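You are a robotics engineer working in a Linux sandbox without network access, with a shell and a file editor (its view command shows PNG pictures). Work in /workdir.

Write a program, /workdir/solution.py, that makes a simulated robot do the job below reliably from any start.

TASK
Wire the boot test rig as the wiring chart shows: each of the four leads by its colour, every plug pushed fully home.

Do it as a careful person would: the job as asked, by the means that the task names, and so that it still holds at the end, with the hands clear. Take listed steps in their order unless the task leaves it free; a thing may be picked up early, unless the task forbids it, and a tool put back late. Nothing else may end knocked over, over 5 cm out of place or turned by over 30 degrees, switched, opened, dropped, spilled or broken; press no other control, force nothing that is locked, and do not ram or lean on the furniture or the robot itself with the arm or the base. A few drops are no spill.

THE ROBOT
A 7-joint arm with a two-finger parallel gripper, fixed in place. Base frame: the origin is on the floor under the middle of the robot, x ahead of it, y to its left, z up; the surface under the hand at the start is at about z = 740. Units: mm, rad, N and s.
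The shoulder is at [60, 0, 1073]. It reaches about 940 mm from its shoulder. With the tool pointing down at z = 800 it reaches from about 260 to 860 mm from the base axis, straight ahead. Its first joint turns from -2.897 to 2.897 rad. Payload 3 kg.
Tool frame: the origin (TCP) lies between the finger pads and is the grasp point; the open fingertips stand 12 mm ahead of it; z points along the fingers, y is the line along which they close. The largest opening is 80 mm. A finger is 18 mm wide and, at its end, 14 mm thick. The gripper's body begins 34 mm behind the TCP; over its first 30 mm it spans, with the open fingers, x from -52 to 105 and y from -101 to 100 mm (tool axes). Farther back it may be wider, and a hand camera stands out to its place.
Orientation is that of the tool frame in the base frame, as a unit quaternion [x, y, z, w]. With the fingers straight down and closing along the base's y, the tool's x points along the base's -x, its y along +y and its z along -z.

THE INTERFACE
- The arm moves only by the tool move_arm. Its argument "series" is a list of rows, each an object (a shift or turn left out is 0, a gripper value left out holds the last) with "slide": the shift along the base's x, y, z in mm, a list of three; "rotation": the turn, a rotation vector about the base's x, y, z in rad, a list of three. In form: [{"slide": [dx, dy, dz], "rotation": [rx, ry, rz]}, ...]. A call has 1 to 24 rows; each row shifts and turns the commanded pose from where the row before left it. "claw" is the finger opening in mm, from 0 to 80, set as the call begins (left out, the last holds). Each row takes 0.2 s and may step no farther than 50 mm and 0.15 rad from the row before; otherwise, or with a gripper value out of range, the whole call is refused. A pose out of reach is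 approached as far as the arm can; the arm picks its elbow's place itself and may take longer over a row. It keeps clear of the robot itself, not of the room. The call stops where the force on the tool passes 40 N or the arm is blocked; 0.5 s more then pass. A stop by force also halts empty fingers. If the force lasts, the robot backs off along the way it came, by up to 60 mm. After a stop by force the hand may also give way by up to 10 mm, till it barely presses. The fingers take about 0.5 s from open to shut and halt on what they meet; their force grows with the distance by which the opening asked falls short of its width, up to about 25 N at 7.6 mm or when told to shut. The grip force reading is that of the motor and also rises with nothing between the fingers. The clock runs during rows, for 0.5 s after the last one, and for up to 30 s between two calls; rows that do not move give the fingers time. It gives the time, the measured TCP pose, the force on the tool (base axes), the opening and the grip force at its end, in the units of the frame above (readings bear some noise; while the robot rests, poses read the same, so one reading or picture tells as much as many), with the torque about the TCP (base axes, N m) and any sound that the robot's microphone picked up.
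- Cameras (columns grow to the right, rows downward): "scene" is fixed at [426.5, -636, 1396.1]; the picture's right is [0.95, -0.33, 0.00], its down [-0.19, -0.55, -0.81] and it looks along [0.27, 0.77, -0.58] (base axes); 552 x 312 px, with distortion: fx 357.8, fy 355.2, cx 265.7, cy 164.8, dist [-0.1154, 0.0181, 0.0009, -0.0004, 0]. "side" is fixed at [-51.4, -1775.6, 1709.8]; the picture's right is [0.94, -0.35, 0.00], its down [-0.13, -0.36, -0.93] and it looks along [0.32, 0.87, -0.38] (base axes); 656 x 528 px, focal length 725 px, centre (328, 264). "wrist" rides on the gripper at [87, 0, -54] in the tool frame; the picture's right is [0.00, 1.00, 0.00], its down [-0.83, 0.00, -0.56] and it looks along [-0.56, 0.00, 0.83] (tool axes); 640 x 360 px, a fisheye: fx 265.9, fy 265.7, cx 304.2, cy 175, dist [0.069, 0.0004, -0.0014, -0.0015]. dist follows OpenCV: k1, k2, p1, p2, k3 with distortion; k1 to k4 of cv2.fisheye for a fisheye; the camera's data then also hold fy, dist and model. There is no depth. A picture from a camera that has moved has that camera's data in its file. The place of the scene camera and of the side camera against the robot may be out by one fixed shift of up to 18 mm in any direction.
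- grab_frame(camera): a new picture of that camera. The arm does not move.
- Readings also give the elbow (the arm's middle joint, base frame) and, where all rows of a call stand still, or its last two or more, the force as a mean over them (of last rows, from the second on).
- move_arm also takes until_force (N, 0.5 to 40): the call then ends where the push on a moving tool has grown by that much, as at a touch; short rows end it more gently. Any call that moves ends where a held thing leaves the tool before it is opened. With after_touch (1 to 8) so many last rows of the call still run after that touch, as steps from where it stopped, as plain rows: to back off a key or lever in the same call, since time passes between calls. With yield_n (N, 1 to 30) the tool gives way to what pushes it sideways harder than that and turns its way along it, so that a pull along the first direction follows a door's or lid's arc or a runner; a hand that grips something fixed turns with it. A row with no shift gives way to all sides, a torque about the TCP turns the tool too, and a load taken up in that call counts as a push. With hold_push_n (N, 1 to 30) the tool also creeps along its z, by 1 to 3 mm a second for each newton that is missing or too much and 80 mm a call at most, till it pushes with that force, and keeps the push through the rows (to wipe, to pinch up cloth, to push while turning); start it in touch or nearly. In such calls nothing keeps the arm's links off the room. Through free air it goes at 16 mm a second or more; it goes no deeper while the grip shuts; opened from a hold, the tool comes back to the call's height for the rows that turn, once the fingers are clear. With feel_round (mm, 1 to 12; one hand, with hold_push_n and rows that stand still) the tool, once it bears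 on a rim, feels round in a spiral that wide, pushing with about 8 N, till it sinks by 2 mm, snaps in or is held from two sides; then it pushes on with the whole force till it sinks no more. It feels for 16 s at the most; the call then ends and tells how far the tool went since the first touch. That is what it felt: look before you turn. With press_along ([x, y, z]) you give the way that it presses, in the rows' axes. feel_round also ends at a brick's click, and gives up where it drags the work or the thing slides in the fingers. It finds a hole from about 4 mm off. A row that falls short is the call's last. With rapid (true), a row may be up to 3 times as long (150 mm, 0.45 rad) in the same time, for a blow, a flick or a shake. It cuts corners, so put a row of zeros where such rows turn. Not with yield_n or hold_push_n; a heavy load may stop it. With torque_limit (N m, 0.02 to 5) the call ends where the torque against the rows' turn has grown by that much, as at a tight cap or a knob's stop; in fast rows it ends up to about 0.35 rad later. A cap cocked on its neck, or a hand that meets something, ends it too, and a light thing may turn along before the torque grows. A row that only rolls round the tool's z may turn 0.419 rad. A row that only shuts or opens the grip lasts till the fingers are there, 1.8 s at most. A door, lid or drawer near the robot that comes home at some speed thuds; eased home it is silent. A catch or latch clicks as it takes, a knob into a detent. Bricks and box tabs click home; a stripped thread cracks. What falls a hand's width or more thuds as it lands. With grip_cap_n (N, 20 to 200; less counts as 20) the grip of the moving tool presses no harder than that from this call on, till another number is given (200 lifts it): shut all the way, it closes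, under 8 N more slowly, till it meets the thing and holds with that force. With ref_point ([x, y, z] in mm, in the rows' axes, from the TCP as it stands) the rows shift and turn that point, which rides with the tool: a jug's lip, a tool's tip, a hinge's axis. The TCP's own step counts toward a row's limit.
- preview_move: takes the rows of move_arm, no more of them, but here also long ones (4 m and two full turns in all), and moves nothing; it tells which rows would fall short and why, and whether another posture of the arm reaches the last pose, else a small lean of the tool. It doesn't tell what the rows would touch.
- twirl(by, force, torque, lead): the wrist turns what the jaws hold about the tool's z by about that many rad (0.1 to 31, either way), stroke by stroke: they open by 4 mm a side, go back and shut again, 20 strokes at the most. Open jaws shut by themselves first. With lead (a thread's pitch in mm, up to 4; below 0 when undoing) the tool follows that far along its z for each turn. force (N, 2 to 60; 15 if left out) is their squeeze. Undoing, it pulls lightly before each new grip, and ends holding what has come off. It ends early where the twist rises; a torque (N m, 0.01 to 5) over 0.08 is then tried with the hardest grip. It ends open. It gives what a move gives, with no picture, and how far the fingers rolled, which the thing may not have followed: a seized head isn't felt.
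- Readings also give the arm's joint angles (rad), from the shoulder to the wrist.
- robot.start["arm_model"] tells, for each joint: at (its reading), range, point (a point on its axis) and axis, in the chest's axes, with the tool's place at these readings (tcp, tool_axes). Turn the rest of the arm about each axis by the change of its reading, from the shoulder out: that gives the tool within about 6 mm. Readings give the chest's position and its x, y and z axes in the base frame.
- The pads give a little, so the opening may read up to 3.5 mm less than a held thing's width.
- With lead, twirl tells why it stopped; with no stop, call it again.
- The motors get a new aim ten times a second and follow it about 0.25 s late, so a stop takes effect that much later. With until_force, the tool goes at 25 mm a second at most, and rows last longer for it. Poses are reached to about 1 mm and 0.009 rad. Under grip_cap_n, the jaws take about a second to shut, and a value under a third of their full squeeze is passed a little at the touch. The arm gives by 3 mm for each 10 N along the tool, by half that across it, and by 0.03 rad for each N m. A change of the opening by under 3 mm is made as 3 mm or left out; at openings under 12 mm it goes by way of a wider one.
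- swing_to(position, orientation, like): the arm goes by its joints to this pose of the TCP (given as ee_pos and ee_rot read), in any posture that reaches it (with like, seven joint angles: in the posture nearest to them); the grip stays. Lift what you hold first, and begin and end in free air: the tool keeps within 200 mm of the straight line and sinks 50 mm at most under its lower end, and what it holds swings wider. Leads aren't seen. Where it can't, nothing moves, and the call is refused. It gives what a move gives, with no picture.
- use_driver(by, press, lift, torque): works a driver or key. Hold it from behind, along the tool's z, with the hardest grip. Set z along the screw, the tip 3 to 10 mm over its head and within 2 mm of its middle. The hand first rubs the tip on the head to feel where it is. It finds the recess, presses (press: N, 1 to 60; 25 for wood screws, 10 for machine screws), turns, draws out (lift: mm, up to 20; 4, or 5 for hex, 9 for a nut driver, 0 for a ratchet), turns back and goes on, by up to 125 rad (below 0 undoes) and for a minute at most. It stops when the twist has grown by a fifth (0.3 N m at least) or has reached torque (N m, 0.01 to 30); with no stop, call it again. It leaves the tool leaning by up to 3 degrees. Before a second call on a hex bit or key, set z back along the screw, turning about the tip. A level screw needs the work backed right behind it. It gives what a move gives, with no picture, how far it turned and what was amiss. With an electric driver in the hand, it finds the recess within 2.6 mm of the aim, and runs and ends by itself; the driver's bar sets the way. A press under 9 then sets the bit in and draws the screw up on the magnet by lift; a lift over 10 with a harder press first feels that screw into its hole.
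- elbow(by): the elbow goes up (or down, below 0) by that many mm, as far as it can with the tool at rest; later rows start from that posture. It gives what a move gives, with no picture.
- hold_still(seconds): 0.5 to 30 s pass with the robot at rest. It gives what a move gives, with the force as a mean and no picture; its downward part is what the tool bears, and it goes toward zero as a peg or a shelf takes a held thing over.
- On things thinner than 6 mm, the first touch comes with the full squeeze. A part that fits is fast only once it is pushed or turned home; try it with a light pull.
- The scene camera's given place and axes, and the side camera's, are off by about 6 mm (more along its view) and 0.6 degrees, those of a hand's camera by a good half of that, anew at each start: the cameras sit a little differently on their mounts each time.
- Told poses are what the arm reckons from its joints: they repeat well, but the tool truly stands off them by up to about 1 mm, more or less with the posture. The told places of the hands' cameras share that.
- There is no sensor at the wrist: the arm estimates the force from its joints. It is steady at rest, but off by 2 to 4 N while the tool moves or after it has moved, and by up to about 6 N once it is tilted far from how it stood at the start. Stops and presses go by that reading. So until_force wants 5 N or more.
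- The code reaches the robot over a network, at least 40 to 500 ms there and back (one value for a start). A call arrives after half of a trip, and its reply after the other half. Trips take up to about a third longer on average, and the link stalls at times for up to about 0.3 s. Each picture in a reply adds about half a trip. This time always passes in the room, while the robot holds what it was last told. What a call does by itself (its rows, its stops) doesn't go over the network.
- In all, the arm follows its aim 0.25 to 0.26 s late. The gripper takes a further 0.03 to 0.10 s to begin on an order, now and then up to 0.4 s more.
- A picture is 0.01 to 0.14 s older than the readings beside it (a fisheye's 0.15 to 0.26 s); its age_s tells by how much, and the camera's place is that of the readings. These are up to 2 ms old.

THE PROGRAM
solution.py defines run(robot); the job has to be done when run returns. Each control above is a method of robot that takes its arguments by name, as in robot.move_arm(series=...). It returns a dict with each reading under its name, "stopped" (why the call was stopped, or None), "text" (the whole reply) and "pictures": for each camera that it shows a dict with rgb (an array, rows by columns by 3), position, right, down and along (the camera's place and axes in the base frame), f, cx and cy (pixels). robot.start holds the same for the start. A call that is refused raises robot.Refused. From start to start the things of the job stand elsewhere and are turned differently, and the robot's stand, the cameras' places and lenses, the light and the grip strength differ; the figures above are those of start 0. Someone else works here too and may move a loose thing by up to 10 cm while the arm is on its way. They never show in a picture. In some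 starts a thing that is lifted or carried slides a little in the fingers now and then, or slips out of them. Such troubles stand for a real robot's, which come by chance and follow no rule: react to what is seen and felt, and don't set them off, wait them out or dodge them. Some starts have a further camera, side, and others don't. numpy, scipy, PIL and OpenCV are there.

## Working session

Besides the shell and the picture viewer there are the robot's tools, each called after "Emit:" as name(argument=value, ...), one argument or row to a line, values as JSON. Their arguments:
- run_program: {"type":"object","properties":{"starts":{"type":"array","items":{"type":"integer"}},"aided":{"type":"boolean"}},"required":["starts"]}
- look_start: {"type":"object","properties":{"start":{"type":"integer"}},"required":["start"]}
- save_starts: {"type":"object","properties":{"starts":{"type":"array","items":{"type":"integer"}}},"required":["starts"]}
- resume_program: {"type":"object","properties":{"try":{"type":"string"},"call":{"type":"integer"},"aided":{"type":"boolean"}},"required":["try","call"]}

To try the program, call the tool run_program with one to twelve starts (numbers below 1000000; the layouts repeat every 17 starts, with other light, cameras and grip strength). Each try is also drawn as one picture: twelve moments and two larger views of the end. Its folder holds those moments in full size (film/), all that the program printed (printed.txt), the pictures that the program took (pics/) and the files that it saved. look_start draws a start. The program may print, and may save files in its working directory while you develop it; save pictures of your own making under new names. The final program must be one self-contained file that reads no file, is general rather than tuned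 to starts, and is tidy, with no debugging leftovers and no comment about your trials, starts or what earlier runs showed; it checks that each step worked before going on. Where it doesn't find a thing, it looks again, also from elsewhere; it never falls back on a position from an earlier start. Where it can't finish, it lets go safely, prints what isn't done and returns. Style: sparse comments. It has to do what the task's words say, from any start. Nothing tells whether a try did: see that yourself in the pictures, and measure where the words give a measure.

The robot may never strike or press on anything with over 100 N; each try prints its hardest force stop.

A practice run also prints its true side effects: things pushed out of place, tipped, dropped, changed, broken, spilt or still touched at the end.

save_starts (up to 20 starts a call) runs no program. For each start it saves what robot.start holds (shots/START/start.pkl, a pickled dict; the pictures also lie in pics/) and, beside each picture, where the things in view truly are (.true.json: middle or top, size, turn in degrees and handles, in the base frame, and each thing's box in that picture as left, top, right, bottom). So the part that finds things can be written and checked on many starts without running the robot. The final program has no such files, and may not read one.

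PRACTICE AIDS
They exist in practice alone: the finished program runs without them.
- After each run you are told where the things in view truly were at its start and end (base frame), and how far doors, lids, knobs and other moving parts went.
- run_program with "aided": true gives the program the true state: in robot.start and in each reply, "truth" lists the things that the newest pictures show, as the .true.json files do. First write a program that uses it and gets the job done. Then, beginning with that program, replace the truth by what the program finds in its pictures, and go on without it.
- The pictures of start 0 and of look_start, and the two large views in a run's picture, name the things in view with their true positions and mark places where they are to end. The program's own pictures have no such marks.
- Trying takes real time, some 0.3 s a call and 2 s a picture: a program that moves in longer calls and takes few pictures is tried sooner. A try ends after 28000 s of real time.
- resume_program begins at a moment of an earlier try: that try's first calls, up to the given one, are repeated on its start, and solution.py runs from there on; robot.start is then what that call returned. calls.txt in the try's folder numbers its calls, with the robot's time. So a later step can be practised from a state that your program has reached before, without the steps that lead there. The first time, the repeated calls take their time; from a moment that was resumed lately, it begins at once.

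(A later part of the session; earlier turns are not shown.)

```bash
cd /workdir && ls runs/028_start1706; cat runs/028_start1706/printed.txt | tail -8; grep -v '^STATE' runs/028_start1706/out.txt | cut -c1-140; echo; grep -v '^STATE' runs/028_start1712/out.txt | cut -c1-140
```

```text
calls.txt
film
film.png
log.pkl
out.txt
pics
printed.txt
solution.py
Trying again: the red plug slipped from the fingers.
Trying again: the black plug slipped from the fingers.
Trying again: the black plug slipped from the fingers.
All four leads are wired.
      move t 2.7 [480.4, 119.6, 999.7] [-0. 18. -0.] F [-1.3, -0.2, 1.0] w 80.1 0.1 True {'claw': 80.0} [] q [0.6, -0.4, -0.3, 2.7, -0.4, 0.
      look 0
      move t 6.4 [686.0, 408.6, 861.8] [-10.  20.  -0.] F [0.6, -0.4, -0.2] w 80.1 0.1 True {} [] q [0.7, 0.8, -0.1, 1.6, -0.3, 0.6, 1.0]
      look 1
      move t 8.6 [701.3, 374.0, 857.3] [18. 22. -0.] F [-0.8, -0.5, 0.9] w 80.1 0.0 True {} [] q [0.5, 0.7, 0.1, 1.7, -0.3, 0.4, 0.5]
      look 2
      move t 10.7 [716.7, 309.5, 902.8] [ 0. -0. -0.] F [0.4, 0.2, -0.6] w 80.1 0.2 True {} [] q [0.3, 0.7, 0.1, 1.4, -0.1, 1.0, 0.5]
      look 3
      move t 12.9 [702.6, 199.0, 852.0] [-20.  26.  -0.] F [1.3, -1.3, 0.0] w 80.1 0.1 True {} [] q [0.6, 0.6, -0.3, 2.0, -0.4, 0.3, 1.1]
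      look 4
      move t 15.2 [698.6, 99.1, 867.5] [21. 18. -0.] F [0.1, -0.2, 0.5] w 80.1 0.0 True {} [] q [-0.2, 0.5, 0.3, 2.1, -0.3, 0.3, -0.0]
      look 5
      move t 17.4 [720.3, -90.9, 901.5] [1. 0. 0.] F [0.6, -0.7, 0.6] w 80.1 0.0 True {} [] q [-0.3, 0.6, 0.2, 1.7, -0.2, 0.9, -0.0]
      look 6
      move t 19.6 [705.9, -131.0, 857.5] [-20.  22.   0.] F [0.3, -1.1, 0.2] w 80.1 0.2 True {} [] q [-0.2, 0.5, 0.0, 2.1, -0.3, 0.2, 0.4]
      look 7
      move t 21.9 [696.4, -211.0, 862.7] [15. 20. -0.] F [0.1, -0.8, 0.6] w 80.1 0.0 True {} [] q [-0.9, 0.6, 0.5, 2.0, -0.2, 0.3, -0.5]
      look 8
RIG None
      move t 24.3 [696.6, -210.6, 926.8] [15. 20. -0.] F [-0.4, -0.7, 0.0] w 80.1 0.0 True {} [] q [-0.9, 0.5, 0.6, 2.0, -0.2, 0.5, -0.5]
      swing t 26.2 [657.9, -274.7, 930.8] True q [-0.4, 0.6, -0.0, 1.6, -0.1, 1.2, -0.4]
      look 9
      swing t 29.2 [489.9, -245.3, 931.5] True q [-0.4, 0.1, -0.1, 2.3, -0.1, 0.9, -0.4]
      move t 30.6 [487.9, -244.9, 931.4] [ -0. -12.  -0.] F [0.2, 0.1, 0.2] w 80.1 0.0 True {'claw': 80.0} [] q [-0.4, 0.1, -0.1, 2.3, -0.1,
      look 10
      swing t 32.9 [658.1, -43.8, 931.0] True q [-0.1, 0.4, -0.0, 1.8, -0.0, 1.1, -0.1]
      look 11
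      swing t 36.4 [659.0, 173.5, 932.0] True q [0.2, 0.5, 0.0, 1.7, 0.1, 1.1, 0.2]
      look 12
      swing t 41.0 [490.2, 85.1, 931.0] True q [0.2, -0.0, -0.0, 2.4, 0.1, 0.9, 0.2]
      move t 42.4 [489.2, 84.8, 931.1] [ -0. -12.   0.] F [0.2, 0.5, 0.7] w 80.1 0.1 True {'claw': 80.0} [] q [0.2, -0.0, -0.0, 2.4, 0.1, 0.
      look 13
      swing t 46.2 [491.0, 413.9, 931.1] True q [0.7, 0.4, 0.1, 1.9, 0.1, 1.0, 0.7]
      move t 48.4 [488.2, 414.8, 931.1] [ -0. -12.  -0.] F [1.0, -0.4, 0.9] w 80.1 0.0 True {'claw': 80.0} [] q [0.7, 0.4, 0.1, 1.9, 0.1, 1.
      look 14
      swing t 52.2 [659.0, 415.1, 931.2] True q [0.6, 0.8, 0.0, 1.1, 0.1, 1.4, 0.6]
      look 15
   TOW [-223.83   31.  ] 53.14 3.8 32 [-337.27   31.  ] 0.0 5
      swing t 56.8 [556.5, 185.9, 926.9] True q [0.3, 0.2, 0.0, 2.3, -0.0, 0.7, -0.6]
      move t 59.0 [556.1, 185.6, 812.0] [53. -0. -0.] F [-0.3, 0.4, 0.0] w 31.9 0.1 True {'claw': 32.0} [] q [0.4, 0.4, 0.0, 2.3, -0.0, 0.4,
      move t 60.6 [556.4, 185.8, 762.7] [53. -0. -0.] F [-0.5, -0.8, 0.6] w 31.9 0.0 True {'claw': 32.0} [] q [0.4, 0.5, 0.0, 2.3, -0.0, 0.4
      move t 62.6 [556.7, 185.8, 754.9] [53. -0. -0.] F [0.7, -0.6, 1.5] w 31.9 0.1 True {'until_force': 6.0} [] q [0.4, 0.6, 0.0, 2.2, -0.0
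   touch 0.98 0.0 False
      move t 63.8 [556.8, 185.8, 755.0] [53. -0. -0.] F [0.7, -0.6, 1.6] w 2.8 43.3 True {'claw': 0.0} [] q [0.4, 0.6, 0.0, 2.2, -0.0, 0.3, 
      move t 66.0 [443.5, 185.8, 759.0] [53. -0.  0.] F [-0.6, -0.7, 0.9] w 2.8 44.1 True {} [] q [0.4, 0.4, 0.0, 2.6, -0.0, 0.2, -0.5]
      move t 67.2 [443.6, 185.8, 759.1] [53. -0. -0.] F [-0.5, -0.7, 0.8] w 17.6 0.1 True {'claw': 17.8} [] q [0.4, 0.4, 0.0, 2.6, -0.0, 0.2
   PULL red 113.44
      move t 68.9 [490.3, 185.3, 927.3] [53. -0.  0.] F [-0.4, -1.0, 0.1] w 17.6 0.0 True {} [] q [0.4, -0.0, 0.0, 2.5, 0.0, 0.7, -0.5]
      swing t 70.7 [534.9, 130.5, 930.5] True q [0.3, 0.1, -0.1, 2.3, 0.1, 1.0, 0.2]
      move t 72.5 [534.9, 130.5, 930.6] [ -0. -12.   0.] F [-0.2, -0.8, 0.1] w 80.1 0.1 True {'claw': 80.0} [] q [0.3, 0.1, -0.1, 2.3, 0.1, 
      look 16
      swing t 75.7 [593.6, 36.3, 930.8] True q [0.1, 0.2, 0.0, 2.1, 0.0, 1.0, 0.1]
      look 17
      swing t 78.7 [662.0, -239.5, 931.2] True q [-0.3, 0.6, -0.0, 1.6, -0.1, 1.2, -0.3]
      look 18
      swing t 82.6 [696.9, 450.5, 942.3] True q [0.6, 1.0, 0.1, 0.8, -0.0, 1.4, 0.6]
      look 19
   TOW [-200.19 -391.74] 84.32 3.8 32 [-345.63 -391.74] 0.0 5
      swing t 89.2 [579.9, -236.7, 926.9] True q [-0.4, 0.3, 0.0, 2.1, 0.0, 0.8, -1.9]
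      move t 91.4 [579.7, -236.8, 812.0] [84.  0. -0.] F [0.0, -0.8, 0.7] w 31.6 0.0 True {'claw': 32.0} [] q [-0.4, 0.5, 0.0, 2.1, -0.0, 0.
      move t 93.0 [579.7, -236.6, 763.1] [84.  0. -0.] F [-1.0, 0.1, 0.3] w 31.6 0.1 True {'claw': 32.0} [] q [-0.4, 0.6, 0.0, 2.1, -0.0, 0.
      move t 95.0 [579.9, -236.4, 755.5] [84.  0. -0.] F [0.7, -0.8, 0.2] w 31.6 0.0 True {'until_force': 6.0} [] q [-0.4, 0.6, 0.0, 2.1, -0
   touch 1.58 0.0 False
      move t 96.2 [579.9, -236.4, 755.7] [84.  0. -0.] F [1.0, -0.7, 0.7] w 2.8 43.8 True {'claw': 0.0} [] q [-0.4, 0.6, 0.0, 2.1, -0.0, 0.4
      move t 98.6 [434.9, -236.5, 759.0] [84.  0. -0.] F [-0.1, -0.8, 0.3] w 2.5 43.5 True {} [] q [-0.6, 0.4, 0.0, 2.5, -0.0, 0.2, -2.0]
      move t 99.8 [434.9, -236.5, 759.0] [84.  0. -0.] F [-0.2, -0.6, 0.5] w 17.6 0.0 True {'claw': 17.8} [] q [-0.6, 0.4, 0.0, 2.5, -0.0, 0
   PULL yellow 145.44
      move t 101.5 [490.2, -235.8, 927.0] [84.  0.  0.] F [0.5, 0.7, 0.7] w 17.6 0.0 True {} [] q [-0.6, 0.1, 0.1, 2.4, -0.0, 0.7, -2.0]
      swing t 104.4 [545.9, -242.2, 930.8] True q [-0.4, 0.3, -0.0, 2.1, -0.1, 1.0, -0.4]
      move t 106.2 [546.0, -242.2, 930.9] [ -0. -12.  -0.] F [-0.4, 0.1, 0.1] w 80.1 0.1 True {'claw': 80.0} [] q [-0.4, 0.3, -0.0, 2.1, -0.
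      look 20
      swing t 108.8 [594.8, 37.0, 930.7] True q [0.0, 0.3, 0.0, 2.1, 0.0, 1.0, 0.1]
      look 21
      swing t 111.4 [516.7, 153.4, 931.0] True q [0.2, 0.1, 0.1, 2.3, 0.1, 0.9, 0.3]
      look 22
      swing t 116.2 [699.1, 450.7, 942.0] True q [0.6, 1.0, 0.0, 0.8, 0.0, 1.4, 0.6]
      look 23
      swing t 120.3 [641.4, 149.4, 926.7] True q [0.2, 0.4, 0.0, 1.8, 0.1, 1.1, 0.2]
      move t 122.1 [641.2, 149.5, 835.9] [  0. -12.  -0.] F [-0.7, -0.8, -0.6] w 80.1 0.0 True {'claw': 80.0} [] q [0.2, 0.6, 0.0, 1.8, 0.1,
      look 24
   TAKE white [-185.54   -6.12] 25.7 0.83 to boot USB
      move t 125.5 [584.7, 144.2, 764.5] [26. 12. -0.] F [-1.0, -0.6, 0.5] w 26.3 0.1 True {'claw': 26.0} [] q [0.2, 0.6, 0.1, 2.3, -0.0, 0.
      move t 127.5 [584.4, 143.9, 757.0] [26. 12. -0.] F [-0.3, -0.6, 0.9] w 26.3 0.2 True {'until_force': 6.0} [] q [0.2, 0.6, 0.1, 2.3, -0
   touch 1.47 0.0 False
      move t 128.6 [584.4, 143.9, 757.0] [26. 12. -0.] F [-0.8, -0.4, 1.1] w 14.8 44.4 True {'claw': 0.0} [] q [0.2, 0.6, 0.1, 2.3, -0.0, 0.
      move t 131.1 [734.2, 83.0, 794.1] [ 0. 12. -0.] F [0.0, -0.5, 1.8] w 14.8 43.7 True {} [] q [0.2, 0.7, -0.1, 1.8, 0.0, 0.4, 0.1]
      move t 134.8 [755.3, 83.0, 794.3] [-0. 12.  0.] F [-1.6, 0.4, 1.5] w 14.8 44.3 False {'until_force': 21.0} ['heard: snap', 'stopped in
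   INSERT white boot USB True [9.01 0.15 0.31]
      move t 136.1 [755.5, 83.0, 794.3] [ 0. 11.  0.] F [-24.6, -0.4, 6.9] w 14.8 44.4 True {'hold_push_n': 24.0} [] q [0.2, 0.8, -0.1, 1.7,
   HOME [9.21 0.15 0.31] [-24.6, -0.4, 6.9]
      move t 138.2 [755.4, 83.0, 794.4] [ 0. 11.  0.] F [-0.4, 0.3, 0.8] w 28.0 0.0 True {'claw': 28.0} [] q [0.2, 0.8, -0.1, 1.7, 0.0, 0.4,
      move t 139.6 [706.3, 82.6, 925.6] [-0. 12.  0.] F [-0.2, -0.9, 0.8] w 28.0 0.1 True {} [] q [0.2, 0.4, -0.1, 2.0, 0.0, 0.5, 0.1]
      swing t 141.1 [626.9, 59.7, 930.6] True q [0.1, 0.3, -0.0, 2.0, 0.0, 1.1, 0.1]
      move t 142.9 [627.0, 59.7, 930.6] [  0. -12.   0.] F [0.0, -0.5, 0.8] w 80.1 0.1 True {'claw': 80.0} [] q [0.1, 0.3, -0.0, 2.0, 0.0, 1
      look 25
      swing t 145.4 [727.7, -34.3, 927.3] True q [-0.0, 0.6, -0.0, 1.5, 0.0, 1.2, -0.1]
      move t 147.3 [727.3, -33.9, 836.7] [  0. -12.   0.] F [-0.9, -0.4, 0.3] w 80.1 0.1 True {'claw': 80.0} [] q [-0.0, 0.8, -0.0, 1.5, 0.0
      look 26
   TAKE white [ -99.12 -186.62] 30.0 0.79 to dock USB
      move t 150.6 [671.2, -37.3, 764.5] [30. 12.  0.] F [-0.1, -0.7, 0.8] w 25.8 0.0 True {'claw': 26.0} [] q [-0.3, 0.7, 0.2, 2.1, 0.0, 0.
      move t 152.6 [671.0, -37.3, 757.1] [30. 12.  0.] F [0.0, -1.1, 0.6] w 25.8 0.0 True {'until_force': 6.0} [] q [-0.3, 0.7, 0.2, 2.1, 0.
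   touch 1.57 0.0 False
      move t 153.8 [671.0, -37.3, 757.1] [30. 12.  0.] F [0.5, -0.9, 0.6] w 15.1 43.5 True {'claw': 0.0} [] q [-0.3, 0.7, 0.2, 2.1, 0.0, 0.2
      move t 156.4 [734.8, -184.9, 793.6] [ 0. 12. -0.] F [-0.5, -0.4, 0.5] w 15.1 44.0 True {} [] q [-0.3, 0.8, 0.0, 1.7, 0.1, 0.4, -0.4]
      move t 160.0 [755.2, -185.6, 794.4] [ 0. 12. -0.] F [-2.7, -1.0, 1.7] w 14.8 43.9 False {'until_force': 21.0} ['heard: snap', 'stopped
   INSERT white dock USB True [ 9.05 -0.45  0.27]
      move t 161.4 [755.5, -185.6, 794.6] [-0. 11.  0.] F [-23.5, 1.4, 5.9] w 14.8 43.8 True {'hold_push_n': 24.0} [] q [-0.3, 0.8, 0.0, 1.6
   HOME [ 9.35 -0.45  0.47] [-23.5, 1.4, 5.9]
      move t 163.5 [755.4, -185.6, 794.6] [-0. 11.  0.] F [-0.5, -0.7, 0.0] w 28.0 0.1 True {'claw': 28.0} [] q [-0.3, 0.8, 0.0, 1.6, 0.1, 0
      move t 164.8 [707.8, -184.5, 925.9] [ 0. 12. -0.] F [1.3, -0.8, -0.3] w 28.0 0.1 False {} [] q [-0.3, 0.5, 0.0, 1.9, 0.1, 0.6, -0.4]
      swing t 166.2 [518.0, -238.5, 931.3] True q [-0.4, 0.2, -0.0, 2.2, -0.1, 1.0, -0.4]
      move t 168.0 [518.4, -238.1, 931.1] [  0. -12.   0.] F [0.6, 0.2, -0.8] w 79.5 0.0 True {'claw': 80.0} [] q [-0.4, 0.2, -0.0, 2.2, -0.
      look 27
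      swing t 171.4 [517.6, 152.6, 931.3] True q [0.2, 0.1, 0.1, 2.3, 0.1, 0.9, 0.3]
      look 28
      swing t 175.7 [698.8, 447.6, 941.7] True q [0.6, 1.0, 0.1, 0.8, -0.0, 1.4, 0.6]
      look 29
   TOW [-130.43  331.28] 60.48 3.8 32 [-346.88  331.28] 0.0 5
      swing t 179.2 [651.4, 485.6, 927.2] True q [0.7, 0.9, 0.0, 1.1, -0.0, 1.1, -0.4]
      move t 182.0 [650.8, 486.6, 812.3] [60.  0.  0.] F [0.3, 0.6, 0.6] w 32.5 0.0 True {'claw': 32.0} [] q [0.7, 1.0, 0.0, 1.1, -0.0, 1.0,
      move t 183.7 [650.2, 486.2, 762.8] [60.  0.  0.] F [1.0, -1.0, 0.2] w 32.5 0.1 True {'claw': 32.0} [] q [0.7, 1.1, 0.0, 1.1, -0.0, 0.9
      move t 185.7 [650.1, 486.3, 755.6] [60.  0.  0.] F [0.0, -0.4, -0.1] w 32.5 0.1 True {'until_force': 6.0} [] q [0.7, 1.1, 0.0, 1.1, -0
   touch 1.68 0.0 False
      move t 186.9 [650.0, 486.3, 755.7] [60.  0.  0.] F [0.0, -0.5, 0.2] w 2.8 44.1 True {'claw': 0.0} [] q [0.7, 1.1, 0.0, 1.1, -0.0, 0.9,
      move t 189.8 [434.3, 486.3, 759.6] [60.  0.  0.] F [-0.8, 0.5, 0.9] w 2.8 43.6 True {} [] q [0.9, 0.7, 0.0, 1.9, -0.0, 0.5, -0.1]
      move t 191.0 [434.4, 486.2, 759.6] [60.  0.  0.] F [-0.7, 0.8, 1.0] w 17.6 0.1 True {'claw': 17.8} [] q [0.9, 0.7, 0.0, 1.9, -0.0, 0.5
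   PULL black 216.45
      move t 192.7 [491.3, 485.4, 927.4] [60.  0.  0.] F [0.4, -0.4, -1.2] w 17.6 0.0 True {} [] q [0.8, 0.5, 0.0, 1.8, -0.0, 0.9, -0.2]
      swing t 194.7 [554.5, 448.8, 930.9] True q [0.6, 0.6, 0.1, 1.5, 0.1, 1.2, 0.7]
      move t 196.5 [554.4, 448.8, 930.8] [ -0. -12.  -0.] F [0.9, 0.2, 1.2] w 80.1 0.1 True {'claw': 80.0} [] q [0.6, 0.6, 0.1, 1.5, 0.1, 1.
      look 30
      swing t 199.7 [518.1, 152.6, 931.2] True q [0.4, 0.1, -0.1, 2.3, 0.1, 0.9, 0.2]
      look 31
      swing t 203.9 [518.1, -236.8, 930.9] True q [-0.4, 0.2, -0.0, 2.2, -0.1, 1.0, -0.4]
      look 32
      swing t 208.2 [624.1, 202.3, 926.7] True q [0.3, 0.4, 0.0, 1.8, 0.1, 1.1, 0.3]
      move t 210.8 [624.0, 203.3, 836.4] [ -0. -12.  -0.] F [-0.6, -0.2, 1.0] w 80.1 0.1 True {'claw': 80.0} [] q [0.3, 0.6, 0.0, 1.9, 0.1, 
      look 33
   TAKE red [-203.38   47.75] -4.58 0.94 to supply +
      move t 214.4 [567.4, 203.6, 766.3] [-5. 31.  0.] F [1.1, -0.7, -0.2] w 20.2 0.0 True {'claw': 20.5} [] q [1.1, 0.7, -0.6, 2.4, -0.2, -
      move t 216.3 [567.5, 203.7, 758.7] [-5. 31.  0.] F [0.2, -0.8, 1.6] w 20.2 0.1 True {'until_force': 6.0} [] q [1.1, 0.8, -0.6, 2.4, -0
   touch 1.86 0.0 False
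      move t 217.5 [567.5, 203.8, 758.8] [-5. 31.  0.] F [-0.1, -1.0, 1.6] w 9.8 44.0 True {'claw': 0.0} [] q [1.1, 0.8, -0.6, 2.4, -0.2, -0
      move t 220.4 [733.3, 411.1, 795.6] [ 0. 31. -0.] F [0.5, -1.7, 1.2] w 9.8 43.9 True {} [] q [0.9, 1.0, -0.4, 1.5, -0.1, 0.3, 0.8]
      move t 223.8 [752.7, 410.3, 795.0] [-0. 31. -0.] F [-0.2, -2.7, 2.2] w 9.8 44.3 False {'until_force': 21.0} ['stopped in row 14: the f
   INSERT red supply + False [ 7.95 -0.13  0.45]
      move t 228.6 [757.7, 410.9, 794.5] [-0. 30. -1.] F [-24.7, -8.8, 5.1] w 9.8 43.8 True {'hold_push_n': 24.0, 'ref_point': [28.049165483
   FEEL red supply + rock_into True [12.95  0.48 -0.05]
      move t 230.0 [757.7, 410.8, 794.5] [-0. 30. -0.] F [-25.0, -7.6, 5.0] w 9.8 44.0 True {'hold_push_n': 24.0} [] q [0.8, 1.1, -0.3, 1.3,
   HOME [12.95  0.38 -0.05] [-25.0, -7.6, 5.0]
      move t 232.1 [757.6, 410.5, 794.6] [-0. 30. -0.] F [-0.2, -0.4, 0.4] w 22.7 0.1 True {'claw': 22.5} [] q [0.8, 1.1, -0.3, 1.3, -0.1, 0
      move t 233.4 [710.4, 410.4, 926.2] [-0. 31. -0.] F [0.2, -2.0, 0.2] w 22.7 0.0 False {} [] q [0.9, 0.7, -0.4, 1.6, -0.2, 0.4, 0.8]
      swing t 235.2 [587.6, 281.9, 931.6] True q [0.4, 0.4, 0.0, 1.9, 0.1, 1.1, 0.4]
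      move t 237.0 [587.8, 282.0, 931.4] [  0. -12.   0.] F [0.9, 1.0, 0.4] w 80.1 0.0 True {'claw': 80.0} [] q [0.4, 0.4, 0.0, 1.9, 0.1, 1.
      look 34
      swing t 239.1 [669.7, 199.0, 926.8] True q [0.3, 0.5, 0.0, 1.6, 0.1, 1.2, 0.3]
      move t 240.9 [669.5, 198.3, 835.9] [  0. -12.   0.] F [-0.2, 0.0, 0.5] w 80.1 0.2 True {'claw': 80.0} [] q [0.3, 0.7, 0.0, 1.7, 0.1, 1
      look 35
   TAKE red [-157.62   45.7 ] -64.87 0.94 to boot IN+
      move t 245.1 [618.8, 209.3, 764.7] [-65.  12.  -0.] F [1.3, -0.4, 0.0] w 20.4 0.1 True {'claw': 20.5} [] q [0.7, 0.7, -0.3, 2.0, 0.0, 
      move t 247.1 [619.0, 209.8, 756.9] [-65.  12.  -0.] F [0.5, -1.1, 1.2] w 20.4 0.1 True {'until_force': 6.0} [] q [0.7, 0.7, -0.3, 2.0,
   touch 1.37 0.0 False
      move t 248.3 [618.9, 209.8, 756.9] [-65.  12.  -0.] F [0.1, -0.8, -0.7] w 9.8 43.8 True {'claw': 0.0} [] q [0.7, 0.7, -0.3, 2.0, 0.0, 
      move t 251.3 [710.1, 223.0, 813.9] [-13.  12.   0.] F [0.5, -1.4, -0.1] w 9.8 44.0 True {} [] q [0.4, 0.7, -0.1, 1.8, -0.1, 0.5, 0.7]
   FAULT drop red boot IN+ 0.8
      move t 252.5 [710.1, 223.0, 814.0] [-13.  12.   0.] F [0.3, -1.3, -0.1] w 29.7 0.0 True {'claw': 30.0} [] q [0.4, 0.7, -0.1, 1.8, -0.1
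      move t 253.7 [710.1, 223.0, 814.0] [-13.  12.   0.] F [0.3, -1.5, 0.0] w 29.7 0.1 True {} [] q [0.4, 0.7, -0.1, 1.8, -0.1, 0.5, 0.7]
      move t 254.9 [710.0, 223.0, 814.0] [-13.  12.   0.] F [0.4, -1.4, -0.1] w 0.0 34.3 True {'claw': 0.0} [] q [0.4, 0.7, -0.1, 1.8, -0.1,
      move t 256.6 [732.3, 226.2, 793.3] [-0. 12. -0.] F [0.5, -1.8, 1.0] w 0.0 34.1 True {} [] q [0.3, 0.8, -0.0, 1.7, -0.1, 0.5, 0.5]
< truncated lines 182-757 >
...wing t 460.0 [672.0, 148.0, 926.8] True q [0.2, 0.5, 0.0, 1.7, 0.0, 1.1, 0.2]
      move t 462.6 [672.0, 149.1, 835.8] [ -0. -12.  -0.] F [1.6, 0.0, 0.7] w 80.1 0.0 True {'claw': 80.0} [] q [0.2, 0.7, 0.0, 1.7, 0.0, 1.
      look 56
   TAKE white [-103.75 -107.62] 41.72 0.86 to boot USB
      move t 466.2 [617.7, 140.6, 765.1] [42. 12.  0.] F [0.7, 0.2, -0.3] w 26.0 0.1 True {'claw': 26.0} [] q [0.0, 0.6, 0.2, 2.2, -0.1, 0.2
      move t 468.2 [618.1, 139.8, 757.4] [42. 12.  0.] F [1.8, 0.8, 0.5] w 26.0 0.1 True {'until_force': 6.0} [] q [0.0, 0.6, 0.2, 2.2, -0.1
   touch 2.17 0.0 False
      move t 469.4 [618.1, 139.8, 757.2] [42. 12.  0.] F [1.8, -0.4, 0.6] w 15.1 40.0 True {'claw': 0.0} [] q [0.0, 0.6, 0.2, 2.2, -0.1, 0.1
      move t 472.3 [684.1, 183.0, 793.8] [ 0. 12.  0.] F [3.2, -1.4, 1.5] w 15.1 39.8 True {} [] q [0.4, 0.7, -0.1, 2.0, 0.0, 0.3, 0.3]
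      move t 476.0 [705.0, 183.3, 794.2] [ 0. 11. -0.] F [0.2, 0.2, 0.4] w 15.1 40.5 False {'until_force': 21.0} ['heard: snap', 'stopped in
   INSERT white boot USB True [9.18 0.03 0.49]
      move t 477.4 [705.2, 183.4, 793.7] [ 0. 11. -0.] F [-23.7, -4.3, 7.5] w 15.1 40.6 True {'hold_push_n': 24.0} [] q [0.4, 0.7, -0.1, 1.9
   HOME [ 9.38  0.13 -0.01] [-23.7, -4.3, 7.5]
      move t 479.0 [704.8, 183.4, 793.3] [ 0. 11. -0.] F [0.4, -1.1, 1.8] w 28.1 0.0 True {'claw': 28.0} [] q [0.4, 0.7, -0.1, 1.9, 0.0, 0.4
      move t 480.4 [657.3, 183.6, 927.0] [ 0. 12. -0.] F [1.9, 0.2, -0.4] w 28.1 0.1 False {} [] q [0.5, 0.3, -0.2, 2.1, -0.0, 0.5, 0.3]
      swing t 482.0 [468.8, 394.8, 931.0] True q [0.7, 0.3, 0.1, 2.0, 0.1, 1.0, 0.6]
      move t 483.9 [469.0, 394.4, 930.8] [ -0. -12.  -0.] F [2.1, 0.9, 0.6] w 79.8 0.0 True {'claw': 80.0} [] q [0.7, 0.3, 0.1, 2.0, 0.1, 1.
      look 57
      swing t 487.2 [464.8, -105.4, 931.1] True q [-0.1, -0.1, -0.1, 2.5, -0.1, 0.9, -0.2]
      look 58
      swing t 491.1 [556.6, 454.3, 926.7] True q [0.6, 0.6, 0.1, 1.5, 0.1, 1.2, 0.7]
      move t 493.0 [557.2, 453.2, 835.6] [  0. -12.   0.] F [0.8, -0.9, -3.1] w 79.8 0.2 True {'claw': 80.0} [] q [0.6, 0.8, 0.1, 1.5, 0.1, 
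      look 59
   TOW [-217.56  198.06] 7.71 10.5 24.5 [-180.  195.] -6.1 20
      move t 495.1 [557.0, 452.9, 926.6] [ -0. -12.  -0.] F [1.2, 2.1, -1.9] w 79.8 0.1 True {} [] q [0.6, 0.6, 0.1, 1.5, 0.1, 1.2, 0.7]
      swing t 496.5 [512.5, 453.4, 926.3] True q [0.8, 0.4, 0.0, 1.8, -0.0, 0.9, 0.7]
      move t 498.7 [512.4, 453.7, 811.7] [7. 0. 0.] F [1.7, 1.0, -0.8] w 24.2 0.1 True {'claw': 24.5} [] q [0.8, 0.6, 0.0, 1.9, -0.0, 0.6, 0
      move t 500.4 [512.7, 453.8, 762.0] [ 7. -0.  0.] F [0.7, 0.1, 0.7] w 24.2 0.1 True {'claw': 24.5} [] q [0.8, 0.8, 0.0, 1.8, -0.0, 0.6,
      move t 502.4 [512.4, 453.3, 754.9] [7. 0. 0.] F [1.8, -1.5, 0.9] w 24.2 0.0 True {'until_force': 6.0} [] q [0.8, 0.8, 0.0, 1.8, -0.0, 
   touch 1.28 0.0 False
      move t 503.6 [512.4, 453.3, 754.9] [7. 0. 0.] F [1.9, -1.2, 0.5] w 9.9 39.4 True {'claw': 0.0} [] q [0.8, 0.8, 0.0, 1.8, -0.0, 0.6, 0.
      move t 505.2 [550.7, 450.5, 758.6] [ 1.  0. -0.] F [1.4, 0.8, 0.8] w 9.9 39.8 True {} [] q [0.8, 0.8, -0.0, 1.7, 0.0, 0.6, 0.7]
      move t 506.2 [550.7, 450.5, 758.6] [ 1.  0. -0.] F [1.3, 0.8, 0.9] w 24.7 0.1 True {'claw': 24.5} [] q [0.8, 0.8, -0.0, 1.7, 0.0, 0.6,
   SHIFT black [-180.  195.] 1.61
      move t 507.9 [550.5, 450.4, 926.3] [ 1.  0. -0.] F [1.7, -0.8, -2.4] w 24.7 0.1 True {} [] q [0.8, 0.5, -0.0, 1.7, 0.0, 0.9, 0.7]
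      swing t 509.0 [498.0, 392.4, 931.4] True q [0.7, 0.4, 0.0, 1.9, 0.1, 1.0, 0.6]
      move t 510.8 [498.3, 391.4, 931.0] [ -0. -12.   0.] F [0.9, -0.1, -1.2] w 79.6 0.0 True {'claw': 80.0} [] q [0.7, 0.4, 0.0, 1.9, 0.1, 
      look 60
      swing t 514.2 [464.4, -104.0, 930.9] True q [-0.1, -0.1, -0.1, 2.5, -0.1, 0.9, -0.2]
      look 61
      swing t 518.2 [595.4, 450.3, 926.7] True q [0.6, 0.7, 0.1, 1.4, 0.1, 1.2, 0.7]
      move t 520.0 [596.0, 449.8, 835.7] [ -0. -12.  -0.] F [1.5, 1.1, -1.0] w 79.6 0.2 True {'claw': 80.0} [] q [0.6, 0.8, 0.1, 1.4, 0.1, 1
      look 62
   TAKE black [-181.12  195.5 ] 0.0 0.88 to supply -
      move t 523.6 [539.2, 450.9, 765.4] [-0. 31.  0.] F [2.2, -1.0, 3.6] w 20.5 0.0 True {'claw': 20.5} [] q [1.3, 0.9, -0.6, 2.0, -0.4, 0.
      move t 525.6 [538.9, 451.0, 758.5] [-0. 31.  0.] F [0.9, 0.2, 2.9] w 20.5 0.1 True {'until_force': 6.0} [] q [1.3, 0.9, -0.6, 2.0, -0.
   touch 1.96 0.0 False
      move t 526.8 [538.9, 451.1, 758.5] [-0. 31.  0.] F [0.8, -0.1, 3.3] w 9.9 40.5 True {'claw': 0.0} [] q [1.3, 0.9, -0.6, 2.0, -0.4, 0.1
      move t 529.1 [682.0, 420.5, 794.1] [-0. 31.  0.] F [1.4, -1.3, 2.8] w 9.9 39.6 True {} [] q [0.9, 0.9, -0.4, 1.6, -0.3, 0.2, 1.1]
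      move t 533.0 [704.4, 420.4, 794.9] [-0. 31. -0.] F [0.1, -2.0, 0.6] w 9.9 40.1 False {'until_force': 21.0} ['heard: snap', 'stopped in
   INSERT black supply - True [10.13 -0.34  0.65]
      move t 534.4 [704.6, 420.4, 794.6] [ 0. 30. -0.] F [-24.7, -7.0, 4.8] w 9.6 40.2 True {'hold_push_n': 24.0} [] q [0.8, 1.0, -0.3, 1.5,
   HOME [10.33 -0.34  0.35] [-24.7, -7.0, 4.8]
      move t 536.5 [704.5, 420.1, 794.7] [ 0. 30. -0.] F [0.2, -1.2, 1.0] w 22.6 0.1 True {'claw': 22.5} [] q [0.8, 1.0, -0.3, 1.5, -0.3, 0.
      move t 537.9 [658.0, 420.7, 925.7] [ 0. 31. -0.] F [2.5, -1.5, 0.8] w 22.6 0.0 False {} [] q [1.0, 0.6, -0.4, 1.8, -0.4, 0.4, 1.0]
      swing t 539.7 [548.5, 409.2, 930.7] True q [0.6, 0.5, 0.1, 1.7, 0.1, 1.1, 0.6]
      move t 541.6 [548.5, 409.3, 930.7] [ -0. -12.  -0.] F [2.3, -1.1, -0.1] w 80.1 0.1 True {'claw': 80.0} [] q [0.6, 0.5, 0.1, 1.7, 0.1, 
      look 63
      swing t 543.7 [580.3, 322.6, 926.8] True q [0.5, 0.4, 0.0, 1.8, 0.1, 1.1, 0.5]
      move t 545.6 [580.6, 322.5, 835.6] [ -0. -12.  -0.] F [-0.1, 0.7, -0.5] w 80.1 0.0 True {'claw': 80.0} [] q [0.5, 0.6, 0.0, 1.8, 0.1, 
      look 64
   TAKE black [-194.64   69.11] -67.71 0.92 to boot IN-
      move t 550.0 [531.5, 333.2, 763.9] [-68.  12.   0.] F [1.3, -1.2, 1.9] w 20.3 0.0 True {'claw': 20.5} [] q [1.0, 0.7, -0.4, 2.0, 0.1, 
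      move t 552.0 [532.3, 333.3, 756.7] [-68.  12.  -0.] F [1.2, -0.8, 0.2] w 20.3 0.1 True {'until_force': 6.0} [] q [1.0, 0.7, -0.4, 2.0,
   touch 1.47 0.0 False
      move t 553.2 [532.2, 333.3, 756.8] [-68.  12.   0.] F [1.0, -1.1, 0.5] w 9.6 40.1 True {'claw': 0.0} [] q [1.0, 0.7, -0.4, 2.0, 0.1, 0
      move t 556.7 [681.7, 279.2, 792.7] [-0. 12. -0.] F [1.1, -2.1, 1.3] w 9.6 40.0 True {} [] q [0.5, 0.7, -0.1, 1.8, -0.1, 0.4, 0.6]
      move t 560.6 [704.6, 279.2, 792.8] [ 0. 12. -0.] F [0.0, 1.5, 1.7] w 9.6 40.5 False {'until_force': 21.0} ['heard: snap', 'stopped in 
   INSERT black boot IN- True [10.45 -0.2  -0.14]
      move t 562.0 [704.9, 279.4, 792.9] [-0. 11. -0.] F [-23.9, -2.3, 7.2] w 9.6 39.8 True {'hold_push_n': 24.0} [] q [0.5, 0.8, -0.1, 1.7,
   HOME [ 1.075e+01  1.000e-02 -4.000e-02] [-23.9, -2.3, 7.2]
      move t 564.1 [704.8, 279.4, 792.9] [-0. 11. -0.] F [1.0, 2.2, 1.2] w 22.6 0.1 True {'claw': 22.5} [] q [0.5, 0.8, -0.1, 1.7, -0.1, 0.5
      move t 565.6 [658.0, 279.3, 926.5] [-0. 12. -0.] F [1.6, 1.1, 0.8] w 22.6 0.1 False {} [] q [0.5, 0.4, -0.1, 1.9, -0.1, 0.6, 0.5]
      swing t 567.7 [463.7, -105.1, 931.3] True q [-0.1, -0.1, -0.1, 2.5, -0.1, 0.9, -0.2]
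      move t 569.5 [463.9, -104.4, 930.5] [ -0. -12.  -0.] F [1.5, -0.5, -0.2] w 79.8 0.0 True {'claw': 80.0} [] q [-0.1, -0.1, -0.1, 2.5, -
      look 65
      swing t 572.4 [557.8, -39.0, 926.7] True q [-0.0, 0.2, -0.0, 2.2, -0.0, 1.0, -0.1]
      move t 575.0 [557.8, -37.9, 836.0] [ -0. -12.  -0.] F [1.1, -0.2, -0.8] w 79.8 0.0 True {'claw': 80.0} [] q [-0.0, 0.4, -0.0, 2.2, 0.0
      look 66
   TAKE yellow [-217.88 -293.25] -2.58 0.81 to boot SENSE
      move t 578.0 [501.9, -37.4, 764.8] [-3. 12. -0.] F [2.1, -0.1, -0.5] w 20.0 0.0 True {'claw': 20.5} [] q [-0.1, 0.4, 0.0, 2.6, 0.1, -0
      move t 580.0 [501.8, -37.4, 756.6] [-3. 12. -0.] F [2.5, -0.4, 1.7] w 20.0 0.0 True {'until_force': 6.0} [] q [-0.1, 0.5, 0.0, 2.6, 0.
   touch 1.37 0.0 False
      move t 581.2 [501.8, -37.4, 756.6] [-3. 12. -0.] F [2.5, -0.1, 1.6] w 9.6 39.8 True {'claw': 0.0} [] q [-0.1, 0.5, 0.0, 2.6, 0.1, -0.2
      move t 584.5 [681.6, 231.6, 792.9] [-0. 12.  0.] F [2.8, -0.4, 1.7] w 9.6 39.8 True {} [] q [0.5, 0.7, -0.2, 1.9, 0.0, 0.4, 0.4]
      move t 588.5 [706.0, 231.3, 793.2] [-0. 12. -0.] F [-0.1, 1.3, 0.7] w 9.6 39.3 False {'until_force': 21.0} ['heard: snap', 'stopped in
   INSERT yellow boot SENSE True [11.99  0.02  0.17]
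      move t 589.9 [706.2, 231.2, 792.9] [ 0. 11. -0.] F [-25.4, -3.4, 8.2] w 9.6 40.2 True {'hold_push_n': 24.0} [] q [0.5, 0.8, -0.1, 1.8,
   HOME [12.19 -0.08 -0.13] [-25.4, -3.4, 8.2]
      move t 591.9 [706.1, 231.2, 792.8] [ 0. 11. -0.] F [0.8, 0.0, 1.3] w 22.6 0.1 True {'claw': 22.5} [] q [0.5, 0.8, -0.1, 1.8, 0.0, 0.4,
      move t 593.3 [659.4, 232.2, 926.8] [ 0. 12. -0.] F [2.0, -1.0, 0.0] w 22.6 0.0 False {} [] q [0.6, 0.4, -0.2, 2.0, -0.0, 0.6, 0.4]
      swing t 594.9 [536.7, 63.0, 930.6] True q [0.2, 0.1, -0.0, 2.3, 0.0, 0.9, 0.1]
      move t 596.9 [536.5, 63.0, 930.5] [ -0. -12.  -0.] F [0.8, 0.5, 0.5] w 80.1 0.1 True {'claw': 80.0} [] q [0.2, 0.1, -0.0, 2.3, 0.0, 1.
      look 67
      swing t 598.9 [605.6, -22.7, 926.9] True q [-0.0, 0.3, -0.0, 2.0, 0.0, 1.0, -0.0]
      move t 600.8 [605.1, -22.7, 835.6] [ -0. -12.  -0.] F [2.5, 1.0, -1.1] w 80.1 0.0 True {'claw': 80.0} [] q [-0.0, 0.5, -0.0, 2.1, 0.0,
      look 68
   TAKE yellow [-169.89 -276.14] -73.44 0.92 to meter V
      move t 605.3 [556.9, -12.0, 765.1] [-74.  21.   0.] F [2.2, -1.1, 2.1] w 20.3 0.1 True {'claw': 20.5} [] q [0.7, 0.6, -0.6, 2.4, -0.3,
      move t 607.3 [557.2, -11.9, 757.7] [-73.  21.   0.] F [2.4, 0.0, 3.1] w 20.3 0.1 True {'until_force': 6.0} [] q [0.6, 0.6, -0.6, 2.4, 
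   touch 1.65 0.0 False
      move t 608.5 [557.2, -11.9, 757.8] [-73.  21.   0.] F [2.2, -0.5, 3.7] w 9.9 40.5 True {'claw': 0.0} [] q [0.6, 0.6, -0.6, 2.4, -0.3, 
      move t 612.2 [681.2, 31.9, 793.8] [ 0. 21.  0.] F [2.4, 1.0, -0.4] w 9.9 40.3 True {} [] q [-0.1, 0.6, 0.1, 2.1, -0.5, 0.0, 0.5]
      move t 616.2 [705.8, 33.5, 794.1] [ 0. 21. -0.] F [-0.8, 0.2, 2.4] w 9.9 39.9 False {'until_force': 21.0} ['heard: snap', 'stopped in 
   INSERT yellow meter V True [12.01  0.25  0.25]
      move t 617.6 [705.8, 33.4, 794.1] [ 0. 21. -0.] F [-22.1, 1.5, 5.9] w 9.9 39.9 True {'hold_push_n': 24.0} [] q [-0.1, 0.7, 0.1, 2.0, -
   HOME [12.01  0.15  0.25] [-22.1, 1.5, 5.9]
      move t 619.3 [705.8, 33.5, 794.1] [ 0. 21. -0.] F [-0.1, 0.0, 1.9] w 22.9 0.1 True {'claw': 22.5} [] q [-0.1, 0.7, 0.1, 2.0, -0.5, 0.1
      move t 620.7 [657.1, 31.5, 925.7] [ 0. 21. -0.] F [1.2, -1.4, -0.2] w 22.9 0.0 False {} [] q [-0.3, 0.3, 0.3, 2.3, -0.3, 0.2, 0.3]
      swing t 622.7 [748.3, -84.5, 926.3] True q [-0.1, 0.6, -0.0, 1.5, -0.0, 1.1, -0.1]
      move t 624.6 [747.7, -84.7, 887.4] [-0. -4.  0.] F [0.1, -2.1, 0.2] w 79.8 0.0 True {'claw': 80.0} [] q [-0.1, 0.7, -0.0, 1.5, -0.0, 1
      look 69
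   GAP dock USB 0.0 15.18 7.0
      move t 625.8 [747.0, -84.6, 926.1] [-0. -4.  0.] F [2.0, -1.0, -0.9] w 79.8 0.0 True {} [] q [-0.1, 0.6, -0.0, 1.5, -0.0, 1.1, -0.1]
      swing t 627.7 [747.9, 32.0, 926.3] True q [0.0, 0.6, 0.0, 1.5, -0.0, 1.0, 0.1]
      move t 629.9 [747.9, 33.3, 886.3] [-0. -4.  0.] F [3.3, -1.3, -1.4] w 79.8 0.0 True {'claw': 80.0} [] q [0.0, 0.7, 0.0, 1.6, -0.0, 1.0
      look 70
   GAP meter V -0.5 10.02 6.04
      move t 631.1 [748.1, 33.2, 926.8] [-0. -4.  0.] F [1.2, -1.0, -1.1] w 79.8 0.0 True {} [] q [0.0, 0.6, 0.0, 1.5, -0.0, 1.0, 0.1]
      swing t 632.3 [748.5, 183.3, 926.3] True q [0.2, 0.7, 0.0, 1.4, 0.0, 1.1, 0.3]
      move t 633.7 [748.5, 183.3, 886.8] [-0. -4.  0.] F [1.2, 1.1, -0.8] w 79.8 0.1 True {'claw': 80.0} [] q [0.2, 0.7, 0.0, 1.4, 0.0, 1.0,
      look 71
   GAP boot USB 0.0 14.15 6.79
      move t 635.0 [748.1, 183.4, 926.4] [-0. -4.  0.] F [3.3, -0.5, -0.4] w 79.8 0.1 True {} [] q [0.2, 0.7, 0.0, 1.4, 0.0, 1.1, 0.3]
      swing t 635.9 [748.2, 230.3, 927.5] True q [0.3, 0.7, 0.0, 1.3, -0.0, 1.1, 0.3]
      move t 637.4 [748.0, 230.7, 886.9] [-0. -4.  0.] F [1.3, 0.6, 0.1] w 79.8 0.1 True {'claw': 80.0} [] q [0.3, 0.8, 0.0, 1.3, -0.0, 1.1,
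      look 72
   GAP boot SENSE 0.0 9.7 6.48
      move t 638.7 [747.9, 230.8, 926.4] [-0. -4.  0.] F [1.5, 0.2, 0.0] w 79.8 0.0 True {} [] q [0.3, 0.7, 0.0, 1.3, -0.0, 1.1, 0.3]
      swing t 639.7 [748.4, 279.6, 926.8] True q [0.4, 0.8, 0.0, 1.2, -0.0, 1.2, 0.4]
      move t 641.2 [748.3, 278.8, 886.9] [-0. -4.  0.] F [0.2, -0.4, 1.3] w 79.8 0.1 True {'claw': 80.0} [] q [0.3, 0.9, 0.0, 1.2, -0.0, 1.1
      look 73
   GAP boot IN- 0.0 7.73 5.36
      move t 642.5 [748.3, 278.9, 925.8] [-0. -4. -0.] F [1.0, 1.1, -1.5] w 79.8 0.1 True {} [] q [0.3, 0.8, 0.0, 1.2, -0.0, 1.2, 0.4]
      swing t 643.6 [748.0, 327.7, 927.2] True q [0.4, 0.9, 0.1, 1.0, -0.0, 1.3, 0.4]
      move t 645.0 [748.2, 326.8, 886.8] [-0. -4.  0.] F [1.7, -0.5, 0.6] w 79.8 0.0 True {'claw': 80.0} [] q [0.4, 0.9, 0.1, 1.1, -0.0, 1.2
      look 74
   GAP boot IN+ 1.5 8.98 6.55
   CHECK boot IN+ 1.5
      move t 646.3 [748.3, 327.1, 926.3] [-0. -4.  0.] F [0.3, -1.0, -1.2] w 79.8 0.0 True {} [] q [0.4, 0.9, 0.1, 1.0, -0.0, 1.2, 0.4]
      swing t 648.1 [693.5, 327.5, 926.5] True q [0.5, 0.6, -0.1, 1.7, -0.1, 0.7, 0.6]
      move t 650.4 [693.7, 327.7, 838.2] [-0. 12.  0.] F [0.5, -0.6, -0.3] w 22.1 0.0 True {'claw': 22.5} [] q [0.5, 0.7, -0.1, 1.7, -0.1, 0
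      move t 652.2 [703.1, 327.2, 792.9] [-0. 12.  0.] F [2.2, 1.0, 2.4] w 22.1 0.2 True {} [] q [0.5, 0.8, -0.1, 1.6, -0.1, 0.5, 0.6]
      move t 653.4 [703.1, 327.2, 793.0] [-0. 12.  0.] F [1.9, 1.1, 2.7] w 9.6 40.0 True {'claw': 0.0} [] q [0.5, 0.8, -0.1, 1.6, -0.1, 0.5,
      move t 658.2 [704.2, 327.7, 791.9] [ 0. 11. -0.] F [-24.5, -4.9, 6.6] w 9.6 39.6 True {'hold_push_n': 24.0, 'ref_point': [27.080169821
      move t 659.6 [704.2, 327.6, 791.9] [ 0. 11. -0.] F [-24.3, -4.7, 6.3] w 9.6 40.0 True {'hold_push_n': 24.0} [] q [0.5, 0.8, -0.1, 1.6,
      move t 661.6 [704.1, 327.5, 791.9] [ 0. 11. -0.] F [0.5, -0.1, 0.7] w 22.6 0.1 True {'claw': 22.5} [] q [0.5, 0.8, -0.1, 1.6, -0.1, 0.
      move t 663.2 [657.4, 327.4, 927.8] [-0. 12.  0.] F [1.9, -1.9, 1.8] w 22.6 0.0 False {} [] q [0.6, 0.5, -0.1, 1.8, -0.1, 0.6, 0.6]
      swing t 663.2 [657.4, 327.4, 927.8] False q [0.6, 0.5, -0.1, 1.8, -0.1, 0.6, 0.6]
      move t 665.9 [755.8, 420.7, 899.0] [-0.  4. -0.] F [1.2, -1.3, 0.7] w 80.1 0.0 True {'claw': 80.0} [] q [0.6, 1.1, -0.0, 0.7, -0.0, 1.
      look 75
   GAP supply - -0.5 8.99 5.62
      move t 667.3 [755.8, 420.2, 926.9] [-0.  4. -0.] F [0.6, -1.4, 0.4] w 80.1 0.1 True {} [] q [0.6, 1.1, -0.0, 0.7, -0.0, 1.3, 0.6]
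      swing t 667.3 [755.8, 420.2, 926.9] False q [0.6, 1.1, -0.0, 0.7, -0.0, 1.3, 0.6]
      move t 668.8 [756.0, 420.4, 898.8] [-0.  4. -0.] F [1.5, -0.3, 0.0] w 80.1 0.0 True {'claw': 80.0} [] q [0.6, 1.1, -0.0, 0.7, -0.0, 1.
      look 76
   GAP supply + 0.5 11.77 7.38
real 817.17 cpu 75.76
```

```bash
cd /workdir && grep -v '^      \|^   touch \|^real\|^STATE' runs/028_start1706/out.txt | grep 'supply -\|GAP\|CHECK\|HOME' | cut -c1-110; grep -i 'pop' runs/028_start1706/out.txt | cut -c1-200 | head
```

```text
   HOME [9.21 0.15 0.31] [-24.6, -0.4, 6.9]
   HOME [ 9.35 -0.45  0.47] [-23.5, 1.4, 5.9]
   HOME [12.95  0.38 -0.05] [-25.0, -7.6, 5.0]
   HOME [12.2   0.06  0.25] [-24.1, -3.6, 7.1]
   HOME [ 1.088e+01 -1.000e-02  1.900e-01] [-24.5, -4.3, 5.9]
   TAKE black [-149.99  220.98] 66.85 0.94 to supply -
   FAULT drop black supply - 0.5
   TAKE black [-166.    181.34] 58.28 0.93 to supply -
   FAULT drop black supply - 1.0
   TAKE black [-74.75 155.26] 13.44 0.83 to supply -
   INSERT black supply - False [14.14  0.02  0.53]
   FEEL black supply - rock_into True [17.74 -0.18 -0.37]
   HOME [17.34 -0.18 -0.17] [-26.4, -6.8, 2.2]
   HOME [12.42  0.19 -0.28] [-26.2, -4.1, 7.6]
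   HOME [10.56 -0.02 -0.1 ] [-23.8, -0.5, 6.0]
   GAP dock USB 0.0 14.68 6.98
   GAP meter V 0.0 10.09 6.48
   GAP boot USB 0.0 13.15 6.55
   GAP boot SENSE 0.0 10.8 6.73
   GAP boot IN- -0.5 7.58 5.71
   GAP boot IN+ 0.0 10.89 7.21
   GAP supply - 0.5 8.61 5.66
   GAP supply + 0.5 12.2 7.54
```

```bash
cd /workdir && cp -r src src_029 && python3 -c "
import random
random.seed(2912)
r=list(range(17)); random.shuffle(r)
print([17*random.randrange(2000,58000)+k for k in r+r[:7]])
print(r+r[:7])"; grep -c 'dbg\|_EXTRA\|FAULT' solution.py
```

```text
[306883, 489220, 985544, 681154, 324595, 377453, 650311, 278065, 811830, 199077, 72641, 195560, 293819, 146136, 104947, 850464, 641105, 66792, 144460, 691733, 41036, 343040, 336177, 87798]
[16, 11, 3, 15, 14, 2, 10, 13, 12, 7, 0, 9, 8, 4, 6, 5, 1, 16, 11, 3, 15, 14, 2, 10]
0
```

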